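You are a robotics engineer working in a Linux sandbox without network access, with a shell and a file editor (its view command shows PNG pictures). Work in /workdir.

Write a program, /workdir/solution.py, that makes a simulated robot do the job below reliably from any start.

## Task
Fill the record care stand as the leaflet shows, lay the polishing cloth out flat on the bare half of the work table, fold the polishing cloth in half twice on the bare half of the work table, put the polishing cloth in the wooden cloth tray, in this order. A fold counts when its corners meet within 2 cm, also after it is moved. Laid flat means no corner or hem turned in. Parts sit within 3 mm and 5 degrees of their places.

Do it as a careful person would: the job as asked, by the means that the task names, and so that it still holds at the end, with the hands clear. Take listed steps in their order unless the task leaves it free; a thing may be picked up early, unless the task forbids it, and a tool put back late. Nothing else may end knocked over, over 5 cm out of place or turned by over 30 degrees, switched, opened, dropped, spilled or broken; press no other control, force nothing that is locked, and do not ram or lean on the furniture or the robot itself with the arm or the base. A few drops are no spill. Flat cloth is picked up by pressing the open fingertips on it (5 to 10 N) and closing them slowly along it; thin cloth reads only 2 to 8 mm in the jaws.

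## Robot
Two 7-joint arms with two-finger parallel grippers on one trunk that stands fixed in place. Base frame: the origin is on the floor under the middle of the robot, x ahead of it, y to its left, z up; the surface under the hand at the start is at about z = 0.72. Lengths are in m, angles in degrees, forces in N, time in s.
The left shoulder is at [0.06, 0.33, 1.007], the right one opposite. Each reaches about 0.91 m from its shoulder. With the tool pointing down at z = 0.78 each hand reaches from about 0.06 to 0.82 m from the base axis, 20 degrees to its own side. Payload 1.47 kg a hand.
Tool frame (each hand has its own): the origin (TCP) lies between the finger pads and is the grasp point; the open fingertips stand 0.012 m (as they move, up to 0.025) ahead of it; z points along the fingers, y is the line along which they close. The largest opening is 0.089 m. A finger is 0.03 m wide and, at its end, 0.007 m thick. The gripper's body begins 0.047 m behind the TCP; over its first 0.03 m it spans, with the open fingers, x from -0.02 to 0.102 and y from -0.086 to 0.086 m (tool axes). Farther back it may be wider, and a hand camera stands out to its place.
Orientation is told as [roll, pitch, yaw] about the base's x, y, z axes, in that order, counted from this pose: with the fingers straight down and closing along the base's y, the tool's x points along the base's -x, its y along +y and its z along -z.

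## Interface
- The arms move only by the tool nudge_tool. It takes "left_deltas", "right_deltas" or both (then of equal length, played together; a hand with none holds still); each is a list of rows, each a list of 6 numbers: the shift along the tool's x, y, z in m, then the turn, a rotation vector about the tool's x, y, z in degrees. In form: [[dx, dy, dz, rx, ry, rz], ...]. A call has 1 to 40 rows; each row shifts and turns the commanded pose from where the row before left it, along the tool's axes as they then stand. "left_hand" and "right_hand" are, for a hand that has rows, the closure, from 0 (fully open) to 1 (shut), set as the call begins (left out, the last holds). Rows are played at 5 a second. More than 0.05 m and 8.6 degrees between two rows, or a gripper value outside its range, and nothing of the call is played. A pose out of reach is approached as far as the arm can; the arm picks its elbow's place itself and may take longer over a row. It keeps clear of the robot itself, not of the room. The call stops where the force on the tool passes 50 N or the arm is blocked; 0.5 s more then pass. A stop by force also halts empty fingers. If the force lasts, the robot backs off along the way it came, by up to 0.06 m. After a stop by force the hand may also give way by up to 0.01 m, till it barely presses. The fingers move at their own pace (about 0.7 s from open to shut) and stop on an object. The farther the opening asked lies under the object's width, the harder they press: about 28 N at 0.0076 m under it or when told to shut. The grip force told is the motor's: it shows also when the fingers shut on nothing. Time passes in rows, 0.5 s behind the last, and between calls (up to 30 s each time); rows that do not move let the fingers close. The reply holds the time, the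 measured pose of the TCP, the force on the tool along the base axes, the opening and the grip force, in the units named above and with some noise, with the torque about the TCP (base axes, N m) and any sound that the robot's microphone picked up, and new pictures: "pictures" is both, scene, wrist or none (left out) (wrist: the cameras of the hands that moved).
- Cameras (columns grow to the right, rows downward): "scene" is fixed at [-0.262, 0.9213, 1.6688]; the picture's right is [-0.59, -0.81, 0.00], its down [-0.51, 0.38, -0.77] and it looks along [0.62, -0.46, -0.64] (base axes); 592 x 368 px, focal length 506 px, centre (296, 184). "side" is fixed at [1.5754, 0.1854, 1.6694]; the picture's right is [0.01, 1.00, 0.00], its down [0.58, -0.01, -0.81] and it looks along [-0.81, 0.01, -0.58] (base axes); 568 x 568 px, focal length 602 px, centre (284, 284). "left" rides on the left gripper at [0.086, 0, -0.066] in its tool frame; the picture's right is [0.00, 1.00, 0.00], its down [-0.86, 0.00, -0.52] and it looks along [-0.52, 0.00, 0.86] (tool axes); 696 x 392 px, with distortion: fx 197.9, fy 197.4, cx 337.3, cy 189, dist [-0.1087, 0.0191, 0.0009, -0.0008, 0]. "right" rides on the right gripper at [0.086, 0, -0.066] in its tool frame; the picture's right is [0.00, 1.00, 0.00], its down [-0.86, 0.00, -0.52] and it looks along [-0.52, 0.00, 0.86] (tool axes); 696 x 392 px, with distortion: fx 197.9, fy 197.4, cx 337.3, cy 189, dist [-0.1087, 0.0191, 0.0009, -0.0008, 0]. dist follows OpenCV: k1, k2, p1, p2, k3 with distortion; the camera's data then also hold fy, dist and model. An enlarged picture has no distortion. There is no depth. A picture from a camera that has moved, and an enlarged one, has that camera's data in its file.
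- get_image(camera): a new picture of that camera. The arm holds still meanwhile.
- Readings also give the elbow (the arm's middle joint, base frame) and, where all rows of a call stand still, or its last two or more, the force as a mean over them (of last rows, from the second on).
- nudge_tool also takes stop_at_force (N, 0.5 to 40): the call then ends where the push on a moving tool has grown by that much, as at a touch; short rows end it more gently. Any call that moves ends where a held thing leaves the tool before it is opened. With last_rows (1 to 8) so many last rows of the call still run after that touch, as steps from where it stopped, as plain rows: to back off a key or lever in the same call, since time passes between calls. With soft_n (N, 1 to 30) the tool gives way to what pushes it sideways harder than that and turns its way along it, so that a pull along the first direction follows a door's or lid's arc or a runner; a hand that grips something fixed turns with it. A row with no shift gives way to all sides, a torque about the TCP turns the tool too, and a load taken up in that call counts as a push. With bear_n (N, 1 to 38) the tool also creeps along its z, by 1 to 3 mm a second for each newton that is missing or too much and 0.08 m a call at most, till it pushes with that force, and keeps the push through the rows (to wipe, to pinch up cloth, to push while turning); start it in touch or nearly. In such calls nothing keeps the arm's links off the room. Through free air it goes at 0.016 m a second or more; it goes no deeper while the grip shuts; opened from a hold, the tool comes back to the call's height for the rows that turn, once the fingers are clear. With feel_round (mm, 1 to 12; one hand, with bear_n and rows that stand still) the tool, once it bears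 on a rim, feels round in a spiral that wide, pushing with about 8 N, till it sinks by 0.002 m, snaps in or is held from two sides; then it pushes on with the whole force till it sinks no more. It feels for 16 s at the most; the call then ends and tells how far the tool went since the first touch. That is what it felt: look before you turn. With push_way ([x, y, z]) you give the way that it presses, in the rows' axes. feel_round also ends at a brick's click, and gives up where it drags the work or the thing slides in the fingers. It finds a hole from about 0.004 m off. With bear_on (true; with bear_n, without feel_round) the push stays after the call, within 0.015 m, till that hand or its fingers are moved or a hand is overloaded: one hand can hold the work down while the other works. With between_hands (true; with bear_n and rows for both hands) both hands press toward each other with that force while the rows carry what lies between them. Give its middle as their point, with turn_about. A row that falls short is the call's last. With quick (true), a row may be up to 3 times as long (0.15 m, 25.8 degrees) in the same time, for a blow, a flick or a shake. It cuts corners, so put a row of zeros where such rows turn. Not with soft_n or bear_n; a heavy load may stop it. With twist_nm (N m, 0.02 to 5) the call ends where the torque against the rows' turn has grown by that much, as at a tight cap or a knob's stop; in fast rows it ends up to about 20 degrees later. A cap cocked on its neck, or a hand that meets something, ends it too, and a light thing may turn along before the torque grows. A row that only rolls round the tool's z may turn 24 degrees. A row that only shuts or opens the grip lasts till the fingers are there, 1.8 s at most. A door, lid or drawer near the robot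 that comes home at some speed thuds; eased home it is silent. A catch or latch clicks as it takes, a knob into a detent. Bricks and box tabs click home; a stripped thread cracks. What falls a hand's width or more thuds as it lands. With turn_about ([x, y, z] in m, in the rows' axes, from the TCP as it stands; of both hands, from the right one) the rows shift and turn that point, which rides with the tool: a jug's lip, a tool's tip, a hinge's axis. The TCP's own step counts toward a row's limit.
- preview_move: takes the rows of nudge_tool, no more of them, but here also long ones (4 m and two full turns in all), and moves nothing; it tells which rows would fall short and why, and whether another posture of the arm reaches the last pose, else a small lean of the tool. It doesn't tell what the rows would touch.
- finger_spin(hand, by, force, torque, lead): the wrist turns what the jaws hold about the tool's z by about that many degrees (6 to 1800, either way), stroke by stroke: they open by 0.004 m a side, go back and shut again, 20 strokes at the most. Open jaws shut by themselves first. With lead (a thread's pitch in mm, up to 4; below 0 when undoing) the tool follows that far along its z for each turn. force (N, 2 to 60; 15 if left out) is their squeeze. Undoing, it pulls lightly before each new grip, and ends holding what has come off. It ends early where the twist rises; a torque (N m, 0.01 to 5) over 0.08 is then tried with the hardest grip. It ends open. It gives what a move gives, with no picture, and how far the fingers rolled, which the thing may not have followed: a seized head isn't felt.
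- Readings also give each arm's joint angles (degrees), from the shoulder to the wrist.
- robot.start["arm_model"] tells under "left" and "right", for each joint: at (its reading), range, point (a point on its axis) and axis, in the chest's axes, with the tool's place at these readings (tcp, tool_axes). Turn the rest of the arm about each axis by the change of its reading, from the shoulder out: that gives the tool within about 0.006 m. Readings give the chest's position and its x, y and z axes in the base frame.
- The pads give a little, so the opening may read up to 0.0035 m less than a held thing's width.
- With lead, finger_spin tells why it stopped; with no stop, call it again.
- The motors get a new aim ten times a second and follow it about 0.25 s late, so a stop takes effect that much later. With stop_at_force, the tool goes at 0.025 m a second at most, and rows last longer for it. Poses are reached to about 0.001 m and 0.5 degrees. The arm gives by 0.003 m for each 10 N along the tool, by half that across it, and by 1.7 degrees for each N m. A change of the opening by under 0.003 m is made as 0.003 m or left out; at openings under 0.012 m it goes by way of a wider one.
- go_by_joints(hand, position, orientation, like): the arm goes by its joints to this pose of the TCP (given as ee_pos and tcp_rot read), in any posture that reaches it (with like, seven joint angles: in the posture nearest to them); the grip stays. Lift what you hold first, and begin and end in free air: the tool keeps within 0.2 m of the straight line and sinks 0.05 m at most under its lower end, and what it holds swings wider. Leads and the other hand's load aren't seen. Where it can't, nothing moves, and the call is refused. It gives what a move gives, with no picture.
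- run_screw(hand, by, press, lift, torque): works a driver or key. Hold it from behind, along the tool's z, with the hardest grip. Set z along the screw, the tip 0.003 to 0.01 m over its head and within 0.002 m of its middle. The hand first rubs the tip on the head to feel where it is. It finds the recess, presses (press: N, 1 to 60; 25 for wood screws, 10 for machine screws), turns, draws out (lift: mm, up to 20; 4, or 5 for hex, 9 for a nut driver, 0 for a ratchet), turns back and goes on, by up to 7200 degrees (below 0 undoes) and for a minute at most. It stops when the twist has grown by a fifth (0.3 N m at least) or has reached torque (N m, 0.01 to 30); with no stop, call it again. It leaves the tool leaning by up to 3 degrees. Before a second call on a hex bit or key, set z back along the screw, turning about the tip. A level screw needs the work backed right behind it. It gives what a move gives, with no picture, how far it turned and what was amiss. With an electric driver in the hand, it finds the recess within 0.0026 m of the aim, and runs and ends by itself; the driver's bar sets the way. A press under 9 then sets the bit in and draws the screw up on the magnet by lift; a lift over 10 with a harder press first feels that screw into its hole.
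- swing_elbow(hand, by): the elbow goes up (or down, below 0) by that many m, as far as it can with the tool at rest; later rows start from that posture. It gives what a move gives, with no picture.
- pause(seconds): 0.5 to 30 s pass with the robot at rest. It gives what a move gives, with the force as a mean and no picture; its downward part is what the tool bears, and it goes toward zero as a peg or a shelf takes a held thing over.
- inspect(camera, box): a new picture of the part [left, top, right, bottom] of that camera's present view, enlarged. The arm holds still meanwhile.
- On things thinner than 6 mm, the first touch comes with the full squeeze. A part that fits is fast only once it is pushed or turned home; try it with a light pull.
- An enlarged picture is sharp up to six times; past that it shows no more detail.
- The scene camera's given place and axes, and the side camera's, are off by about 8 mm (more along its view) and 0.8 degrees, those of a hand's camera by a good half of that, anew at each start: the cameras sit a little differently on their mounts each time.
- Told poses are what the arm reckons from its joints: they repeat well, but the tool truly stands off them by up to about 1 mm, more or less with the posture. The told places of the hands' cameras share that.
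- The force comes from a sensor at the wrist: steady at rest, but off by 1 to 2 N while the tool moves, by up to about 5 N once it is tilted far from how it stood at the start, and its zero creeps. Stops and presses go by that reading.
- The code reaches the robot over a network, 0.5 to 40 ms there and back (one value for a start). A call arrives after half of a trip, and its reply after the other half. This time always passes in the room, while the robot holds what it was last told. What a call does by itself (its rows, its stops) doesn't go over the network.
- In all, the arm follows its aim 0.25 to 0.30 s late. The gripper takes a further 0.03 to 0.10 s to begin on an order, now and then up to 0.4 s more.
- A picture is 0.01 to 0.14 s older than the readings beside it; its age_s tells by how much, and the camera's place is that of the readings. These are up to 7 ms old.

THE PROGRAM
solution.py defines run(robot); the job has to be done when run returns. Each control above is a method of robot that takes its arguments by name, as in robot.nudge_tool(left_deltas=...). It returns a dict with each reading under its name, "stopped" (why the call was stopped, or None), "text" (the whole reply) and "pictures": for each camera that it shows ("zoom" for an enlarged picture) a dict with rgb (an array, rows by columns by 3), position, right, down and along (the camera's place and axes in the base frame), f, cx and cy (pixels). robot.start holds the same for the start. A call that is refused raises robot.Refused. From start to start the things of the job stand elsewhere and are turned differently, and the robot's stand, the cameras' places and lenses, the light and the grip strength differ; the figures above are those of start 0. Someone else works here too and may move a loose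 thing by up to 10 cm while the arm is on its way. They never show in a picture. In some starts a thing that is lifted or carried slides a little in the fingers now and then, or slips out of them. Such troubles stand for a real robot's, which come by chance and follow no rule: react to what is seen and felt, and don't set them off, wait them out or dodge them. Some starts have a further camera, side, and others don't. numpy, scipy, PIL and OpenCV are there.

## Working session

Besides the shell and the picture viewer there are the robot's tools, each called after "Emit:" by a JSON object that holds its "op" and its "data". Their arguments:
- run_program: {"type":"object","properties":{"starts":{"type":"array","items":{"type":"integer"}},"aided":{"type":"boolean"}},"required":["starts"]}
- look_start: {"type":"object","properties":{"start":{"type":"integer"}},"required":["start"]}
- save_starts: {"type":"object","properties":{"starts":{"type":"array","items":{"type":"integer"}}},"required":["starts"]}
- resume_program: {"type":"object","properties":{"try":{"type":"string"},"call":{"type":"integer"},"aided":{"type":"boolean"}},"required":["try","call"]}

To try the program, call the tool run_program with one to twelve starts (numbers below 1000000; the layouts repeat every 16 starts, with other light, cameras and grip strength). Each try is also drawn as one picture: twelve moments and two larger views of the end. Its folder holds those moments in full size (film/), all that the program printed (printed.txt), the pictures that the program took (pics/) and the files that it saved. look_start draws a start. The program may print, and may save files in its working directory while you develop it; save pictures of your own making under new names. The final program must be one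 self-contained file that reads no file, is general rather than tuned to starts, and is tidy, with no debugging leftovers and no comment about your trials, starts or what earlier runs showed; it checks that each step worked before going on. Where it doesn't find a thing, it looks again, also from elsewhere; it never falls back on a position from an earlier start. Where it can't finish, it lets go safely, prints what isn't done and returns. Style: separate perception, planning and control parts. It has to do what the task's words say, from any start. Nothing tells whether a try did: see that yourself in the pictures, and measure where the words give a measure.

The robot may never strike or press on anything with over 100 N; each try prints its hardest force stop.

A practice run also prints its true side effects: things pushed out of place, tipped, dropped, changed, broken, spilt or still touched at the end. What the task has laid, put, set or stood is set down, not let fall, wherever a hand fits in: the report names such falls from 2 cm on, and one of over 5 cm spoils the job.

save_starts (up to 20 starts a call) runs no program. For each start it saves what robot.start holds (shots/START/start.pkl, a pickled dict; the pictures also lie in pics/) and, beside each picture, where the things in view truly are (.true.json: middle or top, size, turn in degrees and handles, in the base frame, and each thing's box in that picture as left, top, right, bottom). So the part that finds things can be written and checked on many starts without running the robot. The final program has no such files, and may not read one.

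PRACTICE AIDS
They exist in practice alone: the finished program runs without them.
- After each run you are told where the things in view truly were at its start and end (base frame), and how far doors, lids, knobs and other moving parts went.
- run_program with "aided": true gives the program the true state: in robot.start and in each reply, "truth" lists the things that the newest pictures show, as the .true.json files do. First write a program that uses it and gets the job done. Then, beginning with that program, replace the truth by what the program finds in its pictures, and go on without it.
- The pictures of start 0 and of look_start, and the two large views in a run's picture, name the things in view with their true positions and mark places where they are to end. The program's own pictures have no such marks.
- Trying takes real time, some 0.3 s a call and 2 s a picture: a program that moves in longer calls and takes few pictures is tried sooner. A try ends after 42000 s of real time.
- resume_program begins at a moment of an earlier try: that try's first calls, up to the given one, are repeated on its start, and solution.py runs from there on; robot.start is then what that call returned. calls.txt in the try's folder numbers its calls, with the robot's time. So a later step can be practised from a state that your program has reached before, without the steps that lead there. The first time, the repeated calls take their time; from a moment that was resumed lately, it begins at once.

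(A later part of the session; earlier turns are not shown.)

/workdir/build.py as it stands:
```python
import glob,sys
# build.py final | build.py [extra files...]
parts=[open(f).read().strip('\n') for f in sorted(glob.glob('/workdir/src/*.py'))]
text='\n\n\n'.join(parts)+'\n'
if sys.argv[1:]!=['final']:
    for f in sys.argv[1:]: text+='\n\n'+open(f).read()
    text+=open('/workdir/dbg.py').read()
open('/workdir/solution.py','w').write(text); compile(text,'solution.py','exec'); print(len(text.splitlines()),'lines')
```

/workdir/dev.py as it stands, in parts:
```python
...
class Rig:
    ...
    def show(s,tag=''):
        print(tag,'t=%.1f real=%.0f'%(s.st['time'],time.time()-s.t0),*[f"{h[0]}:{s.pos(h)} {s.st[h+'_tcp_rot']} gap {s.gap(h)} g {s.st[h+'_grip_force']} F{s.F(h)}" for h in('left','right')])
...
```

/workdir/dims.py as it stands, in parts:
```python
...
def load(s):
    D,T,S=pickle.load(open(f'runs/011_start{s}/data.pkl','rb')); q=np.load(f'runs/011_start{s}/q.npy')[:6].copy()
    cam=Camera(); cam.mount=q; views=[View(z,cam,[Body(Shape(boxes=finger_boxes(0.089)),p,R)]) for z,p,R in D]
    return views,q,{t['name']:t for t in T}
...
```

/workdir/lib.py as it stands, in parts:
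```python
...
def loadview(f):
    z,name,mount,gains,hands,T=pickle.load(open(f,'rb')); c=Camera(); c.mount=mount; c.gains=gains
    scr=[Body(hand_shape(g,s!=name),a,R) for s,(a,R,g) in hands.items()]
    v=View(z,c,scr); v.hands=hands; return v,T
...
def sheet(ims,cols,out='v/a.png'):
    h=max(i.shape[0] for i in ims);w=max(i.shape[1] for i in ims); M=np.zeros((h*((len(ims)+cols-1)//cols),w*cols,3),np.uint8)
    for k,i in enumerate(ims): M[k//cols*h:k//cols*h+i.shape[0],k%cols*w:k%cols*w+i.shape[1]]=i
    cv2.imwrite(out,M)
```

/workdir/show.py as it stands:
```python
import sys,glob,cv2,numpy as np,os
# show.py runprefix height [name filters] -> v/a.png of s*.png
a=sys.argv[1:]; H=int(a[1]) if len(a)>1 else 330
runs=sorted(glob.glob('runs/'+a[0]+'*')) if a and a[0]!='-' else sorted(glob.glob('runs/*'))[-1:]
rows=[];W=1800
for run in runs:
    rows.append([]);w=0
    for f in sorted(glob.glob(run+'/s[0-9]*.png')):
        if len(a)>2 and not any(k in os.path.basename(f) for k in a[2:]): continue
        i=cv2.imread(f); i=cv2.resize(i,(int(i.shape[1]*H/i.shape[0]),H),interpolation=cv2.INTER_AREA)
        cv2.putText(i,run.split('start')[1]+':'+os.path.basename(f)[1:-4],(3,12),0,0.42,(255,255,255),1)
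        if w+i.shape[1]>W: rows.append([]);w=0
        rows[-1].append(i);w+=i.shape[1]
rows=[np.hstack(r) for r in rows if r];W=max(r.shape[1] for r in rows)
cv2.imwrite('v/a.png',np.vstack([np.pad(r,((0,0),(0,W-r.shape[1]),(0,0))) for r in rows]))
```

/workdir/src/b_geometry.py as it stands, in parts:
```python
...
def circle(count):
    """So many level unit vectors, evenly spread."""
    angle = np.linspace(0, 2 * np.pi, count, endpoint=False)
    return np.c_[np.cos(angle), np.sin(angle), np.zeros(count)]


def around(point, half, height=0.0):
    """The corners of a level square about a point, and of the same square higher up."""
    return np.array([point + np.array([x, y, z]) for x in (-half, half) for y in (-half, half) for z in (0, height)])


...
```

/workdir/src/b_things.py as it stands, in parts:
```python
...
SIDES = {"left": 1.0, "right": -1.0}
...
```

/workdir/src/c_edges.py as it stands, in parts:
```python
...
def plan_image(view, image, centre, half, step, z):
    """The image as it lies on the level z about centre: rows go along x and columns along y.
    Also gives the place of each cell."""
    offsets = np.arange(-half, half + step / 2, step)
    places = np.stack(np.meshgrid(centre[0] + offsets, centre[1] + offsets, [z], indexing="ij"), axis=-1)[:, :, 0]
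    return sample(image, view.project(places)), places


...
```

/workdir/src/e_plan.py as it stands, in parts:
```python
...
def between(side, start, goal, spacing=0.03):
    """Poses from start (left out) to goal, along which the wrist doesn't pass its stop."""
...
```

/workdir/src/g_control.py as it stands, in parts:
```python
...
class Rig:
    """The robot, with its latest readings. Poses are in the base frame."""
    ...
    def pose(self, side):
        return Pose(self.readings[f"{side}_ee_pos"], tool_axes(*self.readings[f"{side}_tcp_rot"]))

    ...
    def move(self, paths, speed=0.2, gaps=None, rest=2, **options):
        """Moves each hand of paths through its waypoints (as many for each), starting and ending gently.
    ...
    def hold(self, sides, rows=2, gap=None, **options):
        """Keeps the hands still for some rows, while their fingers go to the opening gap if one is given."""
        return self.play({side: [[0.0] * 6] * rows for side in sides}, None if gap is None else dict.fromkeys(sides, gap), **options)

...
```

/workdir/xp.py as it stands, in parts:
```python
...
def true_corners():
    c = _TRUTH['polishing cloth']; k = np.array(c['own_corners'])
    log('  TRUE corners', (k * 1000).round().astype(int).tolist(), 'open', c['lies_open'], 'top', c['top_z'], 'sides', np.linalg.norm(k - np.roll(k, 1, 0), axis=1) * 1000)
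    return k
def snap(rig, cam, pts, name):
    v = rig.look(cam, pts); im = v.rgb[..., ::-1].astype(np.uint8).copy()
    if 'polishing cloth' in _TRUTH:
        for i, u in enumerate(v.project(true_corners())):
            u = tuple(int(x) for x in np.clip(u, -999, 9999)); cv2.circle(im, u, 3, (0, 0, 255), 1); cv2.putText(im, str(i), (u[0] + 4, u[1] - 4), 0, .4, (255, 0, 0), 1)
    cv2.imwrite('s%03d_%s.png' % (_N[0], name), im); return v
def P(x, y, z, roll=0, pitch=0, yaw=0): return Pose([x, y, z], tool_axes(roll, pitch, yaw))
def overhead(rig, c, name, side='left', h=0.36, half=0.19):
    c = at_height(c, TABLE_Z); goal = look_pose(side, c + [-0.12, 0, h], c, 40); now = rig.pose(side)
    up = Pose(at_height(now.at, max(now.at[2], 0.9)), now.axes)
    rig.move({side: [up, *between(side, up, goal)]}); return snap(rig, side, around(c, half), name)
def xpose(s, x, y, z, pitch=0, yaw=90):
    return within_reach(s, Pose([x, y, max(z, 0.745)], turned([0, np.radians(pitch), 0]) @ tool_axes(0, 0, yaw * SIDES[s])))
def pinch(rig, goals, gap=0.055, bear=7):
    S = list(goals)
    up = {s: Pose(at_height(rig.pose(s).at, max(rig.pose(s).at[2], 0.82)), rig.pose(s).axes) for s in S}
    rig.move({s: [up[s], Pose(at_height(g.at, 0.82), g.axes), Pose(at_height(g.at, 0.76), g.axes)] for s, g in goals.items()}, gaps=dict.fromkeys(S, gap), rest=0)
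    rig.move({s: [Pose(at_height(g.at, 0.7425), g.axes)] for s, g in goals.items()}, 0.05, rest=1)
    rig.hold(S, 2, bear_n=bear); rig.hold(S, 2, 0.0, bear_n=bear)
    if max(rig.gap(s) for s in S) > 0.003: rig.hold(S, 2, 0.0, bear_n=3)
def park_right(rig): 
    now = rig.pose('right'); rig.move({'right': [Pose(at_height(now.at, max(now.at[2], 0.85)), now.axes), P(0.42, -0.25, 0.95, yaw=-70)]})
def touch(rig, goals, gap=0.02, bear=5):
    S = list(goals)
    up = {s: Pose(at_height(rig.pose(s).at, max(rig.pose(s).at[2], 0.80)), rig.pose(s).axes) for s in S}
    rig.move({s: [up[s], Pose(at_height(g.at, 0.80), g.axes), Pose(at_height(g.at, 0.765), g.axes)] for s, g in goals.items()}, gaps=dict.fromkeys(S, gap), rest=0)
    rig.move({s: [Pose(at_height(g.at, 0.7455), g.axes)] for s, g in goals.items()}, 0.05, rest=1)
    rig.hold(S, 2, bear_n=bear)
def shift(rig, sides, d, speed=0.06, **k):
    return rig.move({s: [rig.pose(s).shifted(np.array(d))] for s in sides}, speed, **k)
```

Emit:
{"op": "resume_program", "data": {"try": "016_start9", "call": 95, "aided": true}}

```text
start 9: the program ran to its end; ended at 197 s after 11 calls; force stops 0; side effects: none; picture: runs/017_start9/film.png
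truly, at the start (base frame, m): record wash bottle middle [0.53, 0.465, 0.8], turned -90.0 degrees; stylus fluid vial middle [0.45, 0.285, 0.78], turned -90.0 degrees; record weight middle [0.525, 0.38, 0.766], turned -90.0 degrees; single adaptor middle [0.448, 0.346, 0.754], turned -90.0 degrees; velvet record brush middle [0.447, 0.446, 0.763], turned -86.0 degrees; bubble level middle [0.52, 0.295, 0.757], turned -90.0 degrees; polishing cloth middle [0.554, 0.084, 0.742], its own corners [[0.574, 0.063, 0.721], [0.636, 0.018, 0.725], [0.55, 0.124, 0.721], [0.448, 0.106, 0.721]], 21% lying open; bare half of the work table top [0.65, 0.31, 0.72], turned -90.0 degrees; tray top [0.507, -0.275, 0.725], turned -88.0 degrees; cream care board middle [0.565, 0.38, 0.734], turned -90.0 degrees; record care stand middle [0.65, 0.38, 0.76], turned -90.0 degrees
truly, at the end (base frame, m): record wash bottle middle [0.53, 0.465, 0.8], turned -90.0 degrees; stylus fluid vial middle [0.45, 0.285, 0.78], turned -90.0 degrees; record weight middle [0.525, 0.38, 0.766], turned -90.0 degrees; single adaptor middle [0.448, 0.346, 0.754], turned -90.0 degrees; velvet record brush middle [0.447, 0.446, 0.763], turned -86.0 degrees; bubble level middle [0.52, 0.295, 0.757], turned -90.0 degrees; polishing cloth middle [0.534, 0.04, 0.721], its own corners [[0.376, 0.197, 0.721], [0.386, -0.115, 0.732], [0.697, -0.113, 0.721], [0.682, 0.18, 0.732]], 98% lying open; bare half of the work table top [0.65, 0.31, 0.72], turned -90.0 degrees; tray top [0.507, -0.275, 0.725], turned -88.0 degrees; wooden cloth tray middle [0.507, -0.275, 0.731], turned -88.0 degrees; badge tray middle [0.72, -0.41, 0.732], turned -90.0 degrees; pin badge middle [0.748, -0.36, 0.727], turned -97.0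 degrees; pin badge middle [0.747, -0.41, 0.727], turned -96.0 degrees; cream care board middle [0.565, 0.38, 0.734], turned -90.0 degrees; leaflet middle [0.866, 0.215, 0.853], turned -89.0 degrees; pin badge middle [0.747, -0.461, 0.727], turned -82.0 degrees
truly, parts that move: badge press plunger slides from 0 (shut) to 31 (open) mm: -0 at the start, -0 to -0 on the way, -0 at the end; badge die slide slides from 0 (shut) to 100 (open) mm: 0 at the start, 0 to 0 on the way, 0 at the end
```

```bash
cd /workdir && cut -c1-230 runs/017_start9/log.txt | grep -v look; python show.py - 450
```

```text
176.8   TRUE corners [[358, 196, 652], [353, -110, 664], [615, -111, 721], [600, 182, 732]] open 0.8 top 0.732 sides [255.3 306.3 268.1 293.6]
179.3 #1 nudge 9  l [500.7 200.  900. ] [-0.2 -0.2 30. ] gap 40.2 g0 F[-0.7  0.2 -0.3] 
182.4 #2 nudge 13 {'left_hand': 1.0, 'right_hand': 1.0} l [587.4 169.5 764.7] [ 0.   0.  29.9] gap 0.0 g22 F[-0.4  0.1  0. ] r [598.4 -90.3 763.4] [0.  0.4 0.5] gap 0.0 g23 F[-0.1  0.  -0.2] 
184.0 #3 nudge 5  l [588.5 170.3 745.9] [-0.1  0.  29.9] gap 0.0 g22 F[ 0.1  0.3 -0.1] r [601.1 -91.  746.3] [-0.2 -0.1 -0.1] gap 0.0 g23 F[0. 0. 0.] 
185.0 #4 nudge 2 {'bear_n': 5} l [588.9 170.2 745.6] [-0.2 -0.2 29.9] gap 0.0 g21 F[-1.4  1.1  6.1] r [601.4 -90.5 745.5] [-0.2 -0.2 -0.1] gap 0.0 g23 F[-0.6 -1.1  4.7] 
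185.0   TRUE corners [[358, 196, 652], [353, -110, 664], [614, -114, 721], [600, 183, 730]] open 0.8 top 0.73 sides [254.6 306.3 267.2 297.5]
188.0 #5 nudge 12 {'bear_n': 4} l [673.1 169.3 745.8] [-0.2 -0.1 29.9] gap 0.0 g22 F[-0.6  0.1  3.6] r [685.9 -91.  745.6] [-0.1 -0.2 -0.1] gap 0.0 g23 F[-0.7  0.1  3.3] 
188.0   TRUE corners [[376, 197, 721], [386, -115, 732], [698, -115, 721], [684, 182, 731]] open 0.99 top 0.732 sides [308.5 312.4 312.2 297.5]
190.0 #7 nudge 7  l [672.7 170.  823.6] [ 0.1  0.2 30. ] gap 0.0 g23 F[-0.3  0.4 -0.1] r [685.1 -91.5 822.2] [-0.2 -0.1 -0.1] gap 0.0 g23 F[ 0.1  0.2 -0.5] 
193.6 #8 nudge 15  r [ 419.7 -249.3  949.6] [  0.4   0.1 -70. ] gap 0.0 g22 F[ 0.2  0.3 -0.4] 
196.6 #9 nudge 12  l [ 511.    41.3 1020. ] [ 0.1 -4.6  1.1] gap 0.0 g23 F[-0.3  0.5 -0.3] 
196.6   TRUE corners [[376, 197, 721], [386, -115, 732], [697, -113, 721], [682, 180, 732]] open 0.98 top 0.732 sides [306.7 312.4 311.2 293.6]
196.6   TRUE corners [[376, 197, 721], [386, -115, 732], [697, -113, 721], [682, 180, 732]] open 0.98 top 0.732 sides [306.7 312.4 311.2 293.6]
196.6 done real 316
```

View /workdir/v/a.png

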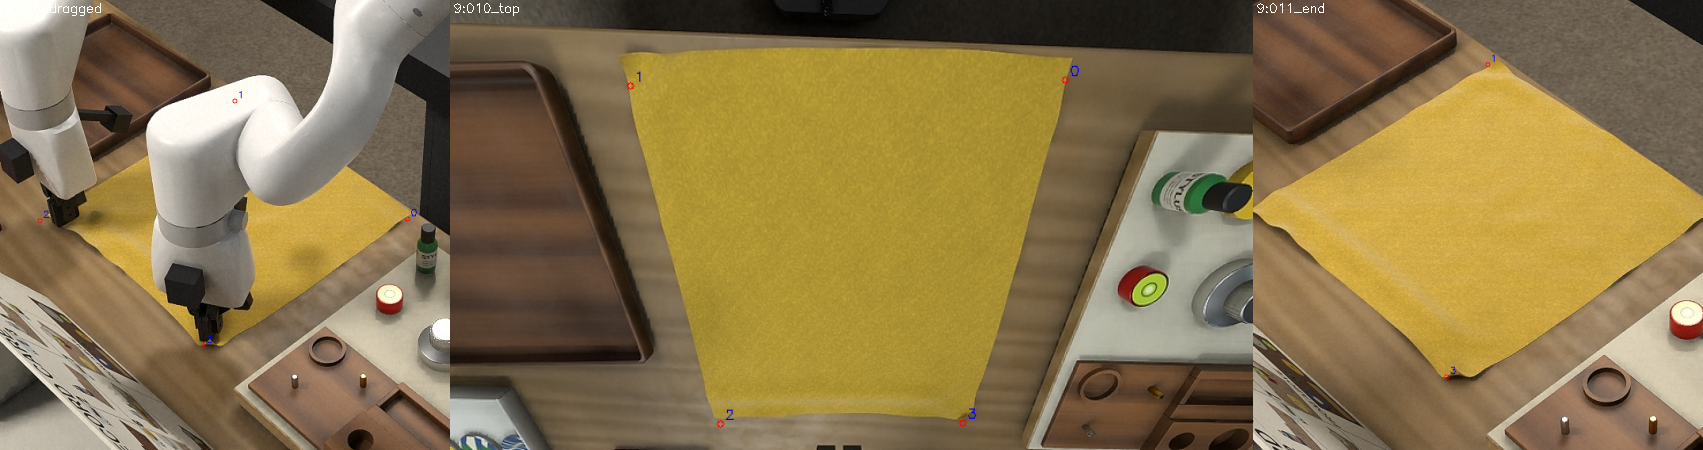

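```bash
cd /workdir
cat > e1.py <<'E'
def run(robot):
    rig = Rig(robot); k = true_corners(); edge = 0.38
    rig.move({'left': between('left', rig.pose('left'), P(0.5, 0.2, 0.90, yaw=90))})
    a, b = (k[0] + k[3]) / 2 + [0.003, -0.02, 0], (k[1] + k[2]) / 2 + [0, 0.02, 0]
    pinch(rig, {'left': xpose('left', a[0], a[1], 0), 'right': xpose('right', b[0], b[1], 0)})
    half = (rig.pose('left').at[1] - rig.pose('right').at[1]) / 2; mid = 0.04
    def both(*pts): return {s: [xpose(s, x, mid + SIDES[s] * half, z, p) for x, z, p in pts] for s in SIDES}
    rig.move(both((0.535, 0.86, 0), (0.55, 0.91, 0), (edge + 0.26, 0.91, 0)), 0.12)
    snap(rig, 'side', around(np.array([edge + 0.25, mid, 0.72]), 0.15, 0.2), 'hang')
    rig.move(both((edge + 0.20, 0.86, -10), (edge + 0.10, 0.77, -30), (edge + 0.05, 0.752, -35)), 0.1)
    snap(rig, 'left', None, 'laid')
    rig.hold(SIDES, 3, 0.02)
    snap(rig, 'left', None, 'open')
    rig.move(both((edge - 0.0, 0.80, -35), (edge, 0.85, 0)), 0.1)
    park_right(rig)
    overhead(rig, [edge + 0.12, mid], 'top', h=0.3)
    snap(rig, 'side', around(np.array([edge + 0.12, 0.04, 0.72]), 0.13, 0.02), 'end')
E
python build.py xp.py e1.py
```

```text
1287 lines
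```

Emit:
{"op": "resume_program", "data": {"try": "017_start9", "call": 106, "aided": true}}

```text
start 9: the program ran to its end; ended at 232 s after 16 calls; force stops 0; side effects: none; picture: runs/018_start9/film.png
truly, at the start (base frame, m): record wash bottle middle [0.53, 0.465, 0.8], turned -90.0 degrees; stylus fluid vial middle [0.45, 0.285, 0.78], turned -90.0 degrees; record weight middle [0.525, 0.38, 0.766], turned -90.0 degrees; single adaptor middle [0.448, 0.346, 0.754], turned -90.0 degrees; velvet record brush middle [0.447, 0.446, 0.763], turned -86.0 degrees; bubble level middle [0.52, 0.295, 0.757], turned -90.0 degrees; polishing cloth middle [0.554, 0.084, 0.742], its own corners [[0.574, 0.063, 0.721], [0.636, 0.018, 0.725], [0.55, 0.124, 0.721], [0.448, 0.106, 0.721]], 21% lying open; bare half of the work table top [0.65, 0.31, 0.72], turned -90.0 degrees; tray top [0.507, -0.275, 0.725], turned -88.0 degrees; cream care board middle [0.565, 0.38, 0.734], turned -90.0 degrees; record care stand middle [0.65, 0.38, 0.76], turned -90.0 degrees
truly, at the end (base frame, m): record wash bottle middle [0.53, 0.465, 0.8], turned -90.0 degrees; stylus fluid vial middle [0.45, 0.285, 0.78], turned -90.0 degrees; record weight middle [0.525, 0.38, 0.766], turned -90.0 degrees; single adaptor middle [0.448, 0.346, 0.754], turned -90.0 degrees; velvet record brush middle [0.447, 0.446, 0.763], turned -86.0 degrees; bubble level middle [0.52, 0.295, 0.757], turned -90.0 degrees; polishing cloth middle [0.511, 0.044, 0.722], its own corners [[0.58, 0.211, 0.721], [0.594, -0.102, 0.721], [0.569, -0.122, 0.723], [0.577, 0.178, 0.733]], 53% lying open; bare half of the work table top [0.65, 0.31, 0.72], turned -90.0 degrees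; tray top [0.507, -0.275, 0.725], turned -88.0 degrees; wooden cloth tray middle [0.507, -0.275, 0.731], turned -88.0 degrees; badge tray middle [0.72, -0.41, 0.732], turned -90.0 degrees; pin badge middle [0.748, -0.36, 0.727], turned -97.0 degrees; cream care board middle [0.565, 0.38, 0.734], turned -90.0 degrees; pin badge middle [0.747, -0.41, 0.727], turned -96.0 degrees
truly, parts that move: badge die slide slides from 0 (shut) to 100 (open) mm: 0 at the start, 0 to 0 on the way, 0 at the end; badge press plunger slides from 0 (shut) to 31 (open) mm: -0 at the start, -0 to -0 on the way, -0 at the end
```

```bash
cd /workdir && cut -c1-230 runs/018_start9/log.txt | grep -v look; python show.py - 380
```

```text
196.7   TRUE corners [[376, 197, 721], [386, -115, 732], [697, -113, 721], [682, 180, 732]] open 0.98 top 0.732 sides [306.7 312.4 311.2 293.6]
200.5 #1 nudge 16  l [500.6 200.  900.1] [ 0.2  0.  89.8] gap 0.0 g22 F[-0.3  0.2 -0.1] 
203.1 #2 nudge 10 {'left_hand': 0.38, 'right_hand': 0.38} l [532.1 168.3 759.5] [ 0.   0.1 89.8] gap 55.4 g0 F[-0.5  0.1  0.3] r [541.1 -94.  759.6] [ -0.2  -0.1 -90.2] gap 55.4 g0 F[ 0.   0.5 -0.1] 
205.5 #3 nudge 5  l [532.1 169.2 743.3] [ 0.   0.  90.3] gap 55.4 g1 F[-0.4  0.2  2. ] r [541.4 -94.6 743.2] [ -0.1  -0.1 -90.2] gap 55.4 g0 F[0.6 0.1 2. ] 
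206.5 #4 nudge 2 {'bear_n': 7} l [532.5 169.1 743.1] [ 0.  -0.1 90.3] gap 55.8 g2 F[-1.7  0.8  6.1] r [541.7 -94.5 743.1] [ -0.1  -0.2 -90.2] gap 55.8 g1 F[-0.8 -1.   6. ] 
212.3 #5 nudge 2 {'left_hand': 1.0, 'right_hand': 1.0, 'bear_n': 7} l [533.5 168.6 745.8] [-0.5 -0.3 90.4] gap 2.0 g8 F[-0.4  0.5  8.4] r [542.4 -93.5 745.9] [  0.5   0.1 -90. ] gap 2.3 g8 F[1.  0.5 5.9] 
215.8 #6 nudge 15  l [639.1 172.  904.9] [ 0.2  0.1 90. ] gap 2.0 g8 F[-0.4  0.3 -0.2] r [640.4 -92.6 905.2] [ -0.7  -0.1 -90. ] gap 2.3 g8 F[-0.1 -0.1  0.1] 
215.8   TRUE corners [[640, 208, 741], [638, -104, 727], [660, -119, 756], [662, 174, 750]] open 0.09 top 0.896 sides [ 41.5 312.3  39.4 293.1]
220.1 #8 nudge 18  l [429.8 171.1 753. ] [-35.    0.2  89.9] gap 2.0 g8 F[-0.4  0.8  0.1] r [430.7 -90.5 751.6] [ 35.2   0.  -89.8] gap 2.3 g8 F[0.2 0.2 0.5] 
220.1   TRUE corners [[580, 211, 721], [594, -102, 721], [568, -123, 724], [576, 178, 732]] open 0.52 top 0.745 sides [ 35.  313.3  33.6 301.2]
221.6 #10 nudge 3 {'left_hand': 0.78, 'right_hand': 0.78} l [429.9 171.1 753.1] [-35.    0.2  89.9] gap 19.9 g0 F[-0.7  0.9 -0.1] r [430.7 -90.5 751.6] [ 35.2   0.  -89.8] gap 20.3 g0 F[0.1 0.4 0.5] 
221.6   TRUE corners [[580, 211, 721], [594, -102, 721], [569, -122, 723], [577, 178, 733]] open 0.52 top 0.737 sides [ 35.2 313.3  32.1 300.3]
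224.8 #12 nudge 13  l [381.1 171.2 850. ] [ 0.1  0.2 90.1] gap 19.9 g0 F[-0.3  0.2 -0.2] r [380.3 -90.5 850.3] [  0.1   0.3 -90. ] gap 20.3 g0 F[-0.2 -0.3 -0.2] 
227.2 #13 nudge 9  r [ 419.2 -250.   950.6] [ -0.1  -0.1 -70.5] gap 20.3 g0 F[0.3 0.3 0. ] 
231.4 #14 nudge 18  l [473.5  35.1 965.8] [ 0.1 -7.7 -2.4] gap 19.9 g0 F[-0.2  0.5 -0.1] 
231.4   TRUE corners [[580, 211, 721], [594, -102, 721], [569, -122, 723], [577, 178, 733]] open 0.53 top 0.735 sides [ 35.2 313.3  32.1 300.3]
231.4   TRUE corners [[580, 211, 721], [594, -102, 721], [569, -122, 723], [577, 178, 733]] open 0.53 top 0.735 sides [ 35.2 313.3  32.1 300.3]
231.4 done real 311
```

View /workdir/v/a.png

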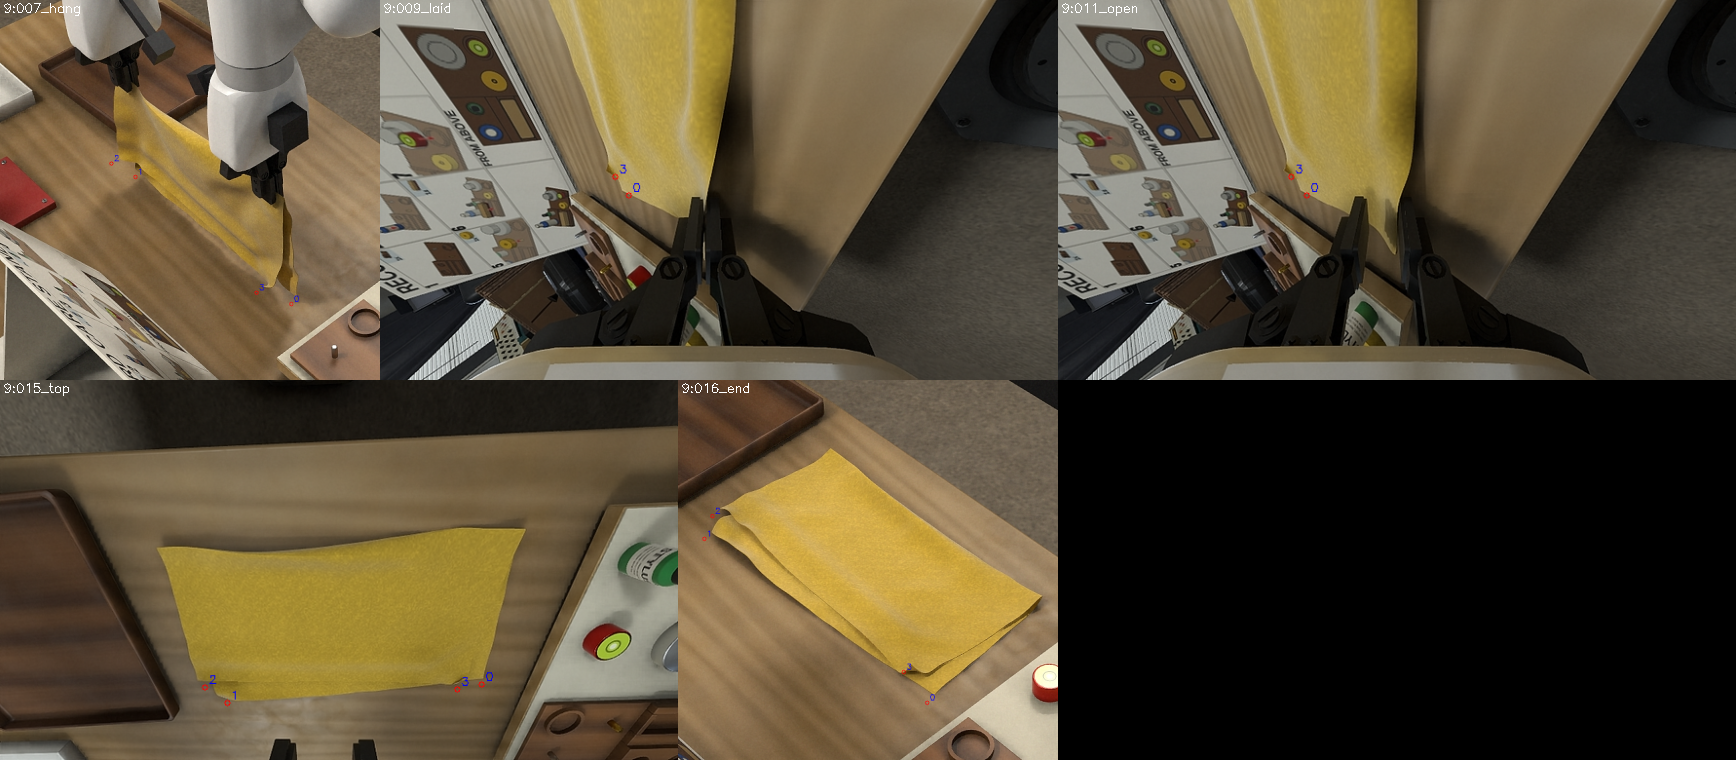

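```bash
cd /workdir && cat >> lib.py <<'E'
def planview(f,c,half=0.19,step=0.0006,z=0.722,k=1.0,mount=None,corners=True):
    v,T=loadview(f)
    if mount is not None: v.camera.mount=np.array(mount)
    im,pl=plan_image(v,v.rgb,c,half,step,z); im=im[::-1,::-1,::-1].copy()
    if k!=1: m=cv2.GaussianBlur(im,(0,0),40); im=m+(cv2.GaussianBlur(im,(0,0),1.5)-m)*k
    im=np.clip(im,0,255).astype(np.uint8)
    if corners and 'polishing cloth' in T:
        for i,p in enumerate(T['polishing cloth']['own_corners']):
            u=(int((c[1]+half-p[1])/step),int((c[0]+half-p[0])/step)); cv2.circle(im,u,3,(0,0,255),1); cv2.putText(im,str(i),(u[0]+4,u[1]-4),0,.4,(255,0,0),1)
    return im
E
python - <<'E'
exec(open('/workdir/lib.py').read())
sheet([planview('runs/014_start9/v019.pkl',(0.58,0.05),k=3),planview('runs/017_start9/v010.pkl',(0.54,0.04),k=4),planview('runs/018_start9/v015.pkl',(0.51,0.04),k=3)],3)
E
```

```text
(no output)
```

View /workdir/v/a.png

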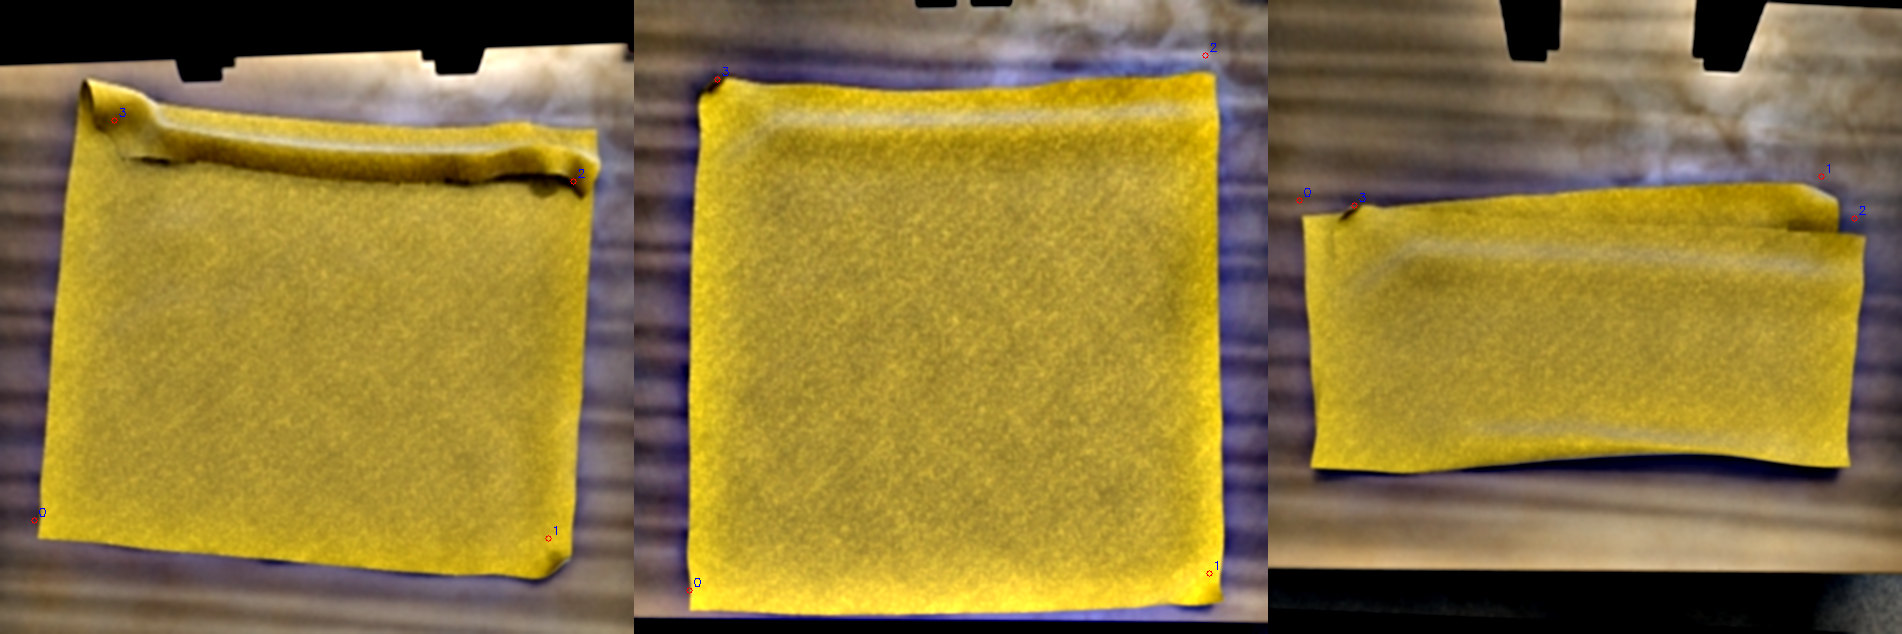

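```bash
cd /workdir && cat > e1.py <<'E'
def run(robot):
    rig = Rig(robot); k = true_corners(); edge = 0.38
    rig.move({'left': [P(0.45, 0.25, 0.90, yaw=10)]})
    touch(rig, {'right': xpose('right', k[2][0] - 0.02, k[2][1] + 0.03, 0, yaw=0)}, 0.0, 2)
    shift(rig, ['right'], [0.025, 0.015, 0], 0.03, bear_n=2)
    shift(rig, ['right'], [0, 0, 0.08], 0.15)
    snap(rig, 'side', around(np.array([edge + 0.14, 0.04, 0.72]), 0.13, 0.02), 'dragged')
    k = true_corners(); park_right(rig)
    mid = k.mean(axis=0)[1]; x = k.mean(axis=0)[0] - 0.078
    pinch(rig, {'left': xpose('left', x, mid, 0, yaw=0)}, 0.062)
    snap(rig, 'left', None, 'pinched')
    rig.move({'left': [P(x, mid, 0.80), P(x, mid, 0.91)]}, 0.1)
    snap(rig, 'side', around(np.array([x, mid, 0.72]), 0.12, 0.2), 'hang')
    snap(rig, 'scene', around(np.array([x, mid, 0.72]), 0.12, 0.2), 'hang')
E
python build.py xp.py e1.py
```

```text
1284 lines
```

Emit:
{"op": "resume_program", "data": {"try": "018_start9", "call": 122, "aided": true}}

```text
start 9: the program ran to its end; ended at 261 s after 17 calls; force stops 0; side effects: rc cloth is still touched; picture: runs/019_start9/film.png
truly, at the start (base frame, m): record wash bottle middle [0.53, 0.465, 0.8], turned -90.0 degrees; stylus fluid vial middle [0.45, 0.285, 0.78], turned -90.0 degrees; record weight middle [0.525, 0.38, 0.766], turned -90.0 degrees; single adaptor middle [0.448, 0.346, 0.754], turned -90.0 degrees; velvet record brush middle [0.447, 0.446, 0.763], turned -86.0 degrees; bubble level middle [0.52, 0.295, 0.757], turned -90.0 degrees; polishing cloth middle [0.554, 0.084, 0.742], its own corners [[0.574, 0.063, 0.721], [0.636, 0.018, 0.725], [0.55, 0.124, 0.721], [0.448, 0.106, 0.721]], 21% lying open; bare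 half of the work table top [0.65, 0.31, 0.72], turned -90.0 degrees; tray top [0.507, -0.275, 0.725], turned -88.0 degrees; cream care board middle [0.565, 0.38, 0.734], turned -90.0 degrees; record care stand middle [0.65, 0.38, 0.76], turned -90.0 degrees
truly, at the end (base frame, m): record wash bottle middle [0.53, 0.465, 0.8], turned -90.0 degrees; stylus fluid vial middle [0.45, 0.285, 0.78], turned -90.0 degrees; record weight middle [0.525, 0.38, 0.766], turned -90.0 degrees; single adaptor middle [0.448, 0.346, 0.754], turned -90.0 degrees; velvet record brush middle [0.447, 0.446, 0.763], turned -86.0 degrees; bubble level middle [0.52, 0.295, 0.757], turned -90.0 degrees; polishing cloth middle [0.515, 0.056, 0.787], its own corners [[0.515, 0.182, 0.721], [0.516, -0.057, 0.721], [0.584, 0.036, 0.741], [0.569, 0.084, 0.771]], 24% lying open; bare half of the work table top [0.65, 0.31, 0.72], turned -90.0 degrees; tray top [0.507, -0.275, 0.725], turned -88.0 degrees; wooden cloth tray middle [0.507, -0.275, 0.731], turned -88.0 degrees; cream care board middle [0.565, 0.38, 0.734], turned -90.0 degrees; leaflet middle [0.866, 0.215, 0.853], turned -89.0 degrees; record care stand middle [0.65, 0.38, 0.76], turned -90.0 degrees; badge tray middle [0.72, -0.41, 0.732], turned -90.0 degrees; pin badge middle [0.748, -0.36, 0.727], turned -97.0 degrees; pin badge middle [0.747, -0.41, 0.727], turned -96.0 degrees
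truly, parts that move: badge press plunger slides from 0 (shut) to 31 (open) mm: -0 at the start, -0 to -0 on the way, -0 at the end; badge die slide slides from 0 (shut) to 100 (open) mm: 0 at the start, 0 to 0 on the way, 0 at the end
```

```bash
cd /workdir && cut -c1-200 runs/019_start9/log.txt | grep -v look; python show.py - 340
```

```text
231.5   TRUE corners [[580, 211, 721], [594, -102, 721], [569, -122, 723], [577, 178, 733]] open 0.53 top 0.735 sides [ 35.2 313.3  32.1 300.3]
234.1 #1 nudge 10  l [449.2 250.8 900.5] [ 0.2 -0.1 10.1] gap 19.9 g0 F[-0.3  0.2 -0.2] 
237.3 #2 nudge 13 {'right_hand': 1.0} r [548.3 -91.5 764.2] [-0.2 -0.1  0.3] gap 0.0 g21 F[ 0.   0.2 -0.1] 
238.9 #3 nudge 5  r [548.8 -91.9 746.2] [ 0.   0.3 -0.2] gap 0.0 g21 F[-0.2 -0.1  2. ] 
239.8 #4 nudge 2 {'bear_n': 2} r [548.4 -91.7 746.1] [ 0.   0.3 -0.2] gap 0.0 g21 F[0.5 0.  2.2] 
242.2 #5 nudge 9 {'bear_n': 2} r [573.7 -77.2 746.2] [ 0.   0.3 -0.2] gap 0.0 g21 F[-1.   0.1  2.4] 
244.2 #6 nudge 7  r [573.3 -77.5 825.6] [ 0.   0.2 -0.1] gap 0.0 g21 F[-0.2  0.  -0.2] 
244.2   TRUE corners [[576, 216, 721], [621, -85, 721], [597, -107, 721], [575, 183, 733]] open 0.52 top 0.735 sides [ 35.1 304.3  32.6 291.1]
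244.2   TRUE corners [[576, 216, 721], [621, -85, 721], [597, -107, 721], [575, 183, 733]] open 0.52 top 0.735 sides [ 35.1 304.3  32.6 291.1]
247.7 #8 nudge 14  r [ 420.3 -250.   949.4] [  0.2   0.  -70. ] gap 0.0 g21 F[-0.1  0.2  0. ] 
251.0 #9 nudge 10 {'left_hand': 0.3} l [515.2  52.  760.1] [ 0.1 -0.1  0.4] gap 62.4 g0 F[-0.3  0.2 -0.1] 
252.6 #10 nudge 5  l [514.2  51.9 742.9] [-0.3  0.1 -0.1] gap 62.4 g0 F[-0.4  0.7 -0.3] 
254.2 #11 nudge 2 {'bear_n': 7} l [515.8  50.2 741.9] [-0.1 -0.1 -0.1] gap 62.0 g1 F[ 1.2 -0.8  8.8] 
257.1 #12 nudge 2 {'left_hand': 1.0, 'bear_n': 7} l [516.9  50.2 746.8] [-0.2 -0.1 -0.1] gap 12.1 g28 F[0.2 0.9 7.1] 
258.1 #13 nudge 2 {'left_hand': 1.0, 'bear_n': 3} l [516.2  50.5 746.7] [-0.2  0.  -0.1] gap 12.1 g27 F[1.  0.2 3.9] 
258.1   TRUE corners [[578, 196, 721], [621, -72, 721], [598, -85, 722], [575, 162, 733]] open 0.44 top 0.749 sides [ 36.2 271.4  26.4 248.3]
261.3 #15 nudge 13  l [512.8  52.2 908. ] [-0.2  0.3 -0.1] gap 12.1 g27 F[ 0.   0.3 -0.7] 
261.3   TRUE corners [[515, 182, 721], [516, -57, 721], [584, 35, 741], [569, 84, 771]] open 0.24 top 0.898 sides [122.6 239.  116.1  59.4]
261.3   TRUE corners [[515, 182, 721], [516, -57, 721], [584, 36, 741], [569, 84, 771]] open 0.24 top 0.898 sides [122.6 239.  116.9  58.6]
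261.3 done real 440
```

View /workdir/v/a.png

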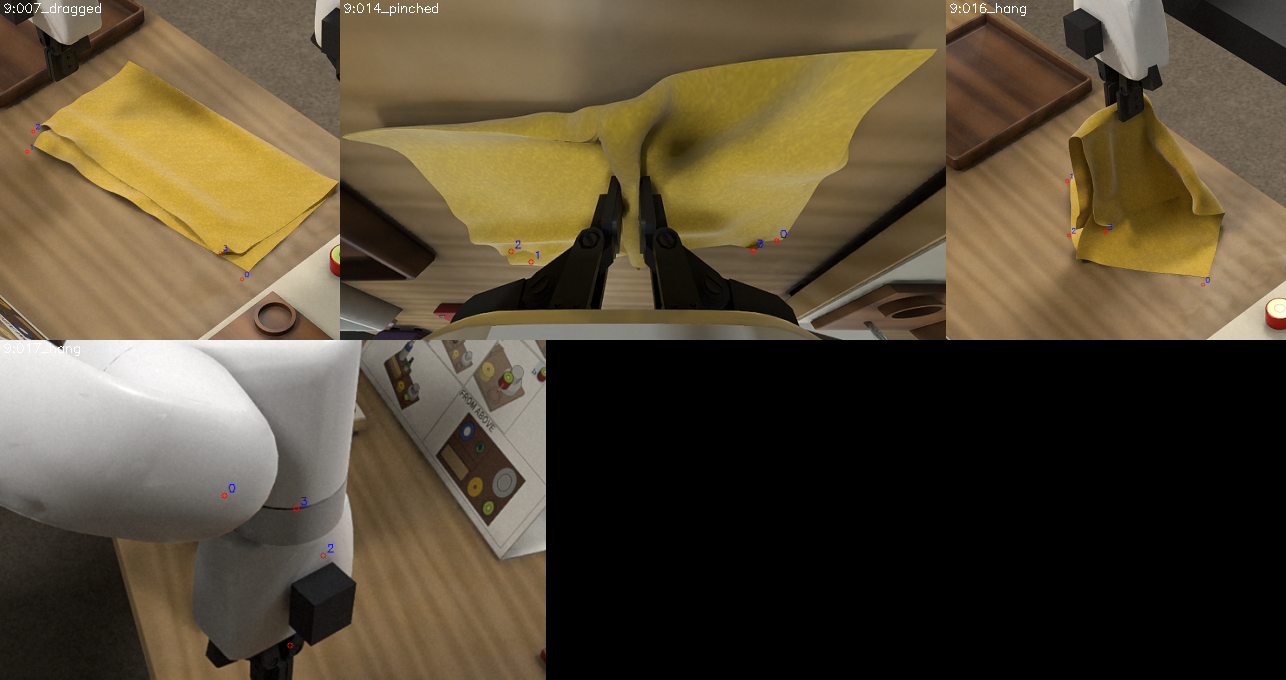

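```bash
cd /workdir
python - <<'E'
import json
for s in range(16):
    T={}
    import glob
    for f in glob.glob(f'/workdir/shots/{s}/pics/*.true.json'):
        t=json.load(open(f)); t=t['things'] if isinstance(t,dict) else t
        for x in t: T[x['name']]=x
    b=T['cream care board']['centre']; tr=T['tray']; e=b[0]-.185
    lf=T.get('leaflet',{}); bp=T.get('badge press',{})
    print(s,'e %.3f by %.2f board_edge_y %.3f tray dx %.3f y %.3f yaw %d free %.3f'%(e,b[1],b[1]-.12,tr['top'][0]-e,tr['top'][1],tr['yaw']+90,b[1]-.12-tr['top'][1]-.1125),'leaflet',lf and (round(lf['centre'][0]-e,3),round(lf['centre'][1]-b[1],3),lf['yaw']),'press',bp and (round(bp['centre'][0]-e,3),round(bp['centre'][1]-b[1],3),bp['size'],bp['yaw']))
print(T['bare half of the work table'])
E
```

```text
0 e 0.380 by 0.53 board_edge_y 0.410 tray dx 0.138 y -0.177 yaw -8 free 0.474 leaflet {} press {}
1 e 0.480 by 0.38 board_edge_y 0.260 tray dx 0.136 y -0.298 yaw -4 free 0.446 leaflet {} press {}
2 e 0.430 by 0.43 board_edge_y 0.310 tray dx 0.123 y -0.254 yaw 1 free 0.452 leaflet {} press {}
3 e 0.480 by 0.48 board_edge_y 0.360 tray dx 0.137 y -0.220 yaw 0 free 0.467 leaflet {} press {}
4 e 0.430 by 0.38 board_edge_y 0.260 tray dx 0.146 y -0.257 yaw -1 free 0.405 leaflet {} press {}
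5 e 0.330 by 0.48 board_edge_y 0.360 tray dx 0.123 y -0.154 yaw -2 free 0.402 leaflet {} press {}
6 e 0.480 by 0.48 board_edge_y 0.360 tray dx 0.127 y -0.220 yaw 4 free 0.467 leaflet {} press {}
7 e 0.480 by 0.43 board_edge_y 0.310 tray dx 0.142 y -0.260 yaw 1 free 0.458 leaflet {} press {}
8 e 0.380 by 0.48 board_edge_y 0.360 tray dx 0.129 y -0.180 yaw -2 free 0.428 leaflet {} press {}
9 e 0.380 by 0.38 board_edge_y 0.260 tray dx 0.127 y -0.275 yaw 2 free 0.423 leaflet {} press {}
10 e 0.380 by 0.38 board_edge_y 0.260 tray dx 0.145 y -0.285 yaw 0 free 0.432 leaflet {} press {}
11 e 0.480 by 0.43 board_edge_y 0.310 tray dx 0.125 y -0.218 yaw -2 free 0.416 leaflet {} press {}
12 e 0.480 by 0.43 board_edge_y 0.310 tray dx 0.139 y -0.259 yaw -6 free 0.456 leaflet {} press {}
13 e 0.330 by 0.38 board_edge_y 0.260 tray dx 0.128 y -0.290 yaw 2 free 0.438 leaflet (0.472, -0.153, -94.0) press {}
14 e 0.330 by 0.53 board_edge_y 0.410 tray dx 0.138 y -0.134 yaw -7 free 0.432 leaflet {} press {}
15 e 0.480 by 0.38 board_edge_y 0.260 tray dx 0.129 y -0.284 yaw -4 free 0.432 leaflet {} press {}
{'name': 'bare half of the work table', 'top': [0.75, 0.31, 0.72], 'size': [1.66, 0.54], 'yaw': -90.0}
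```

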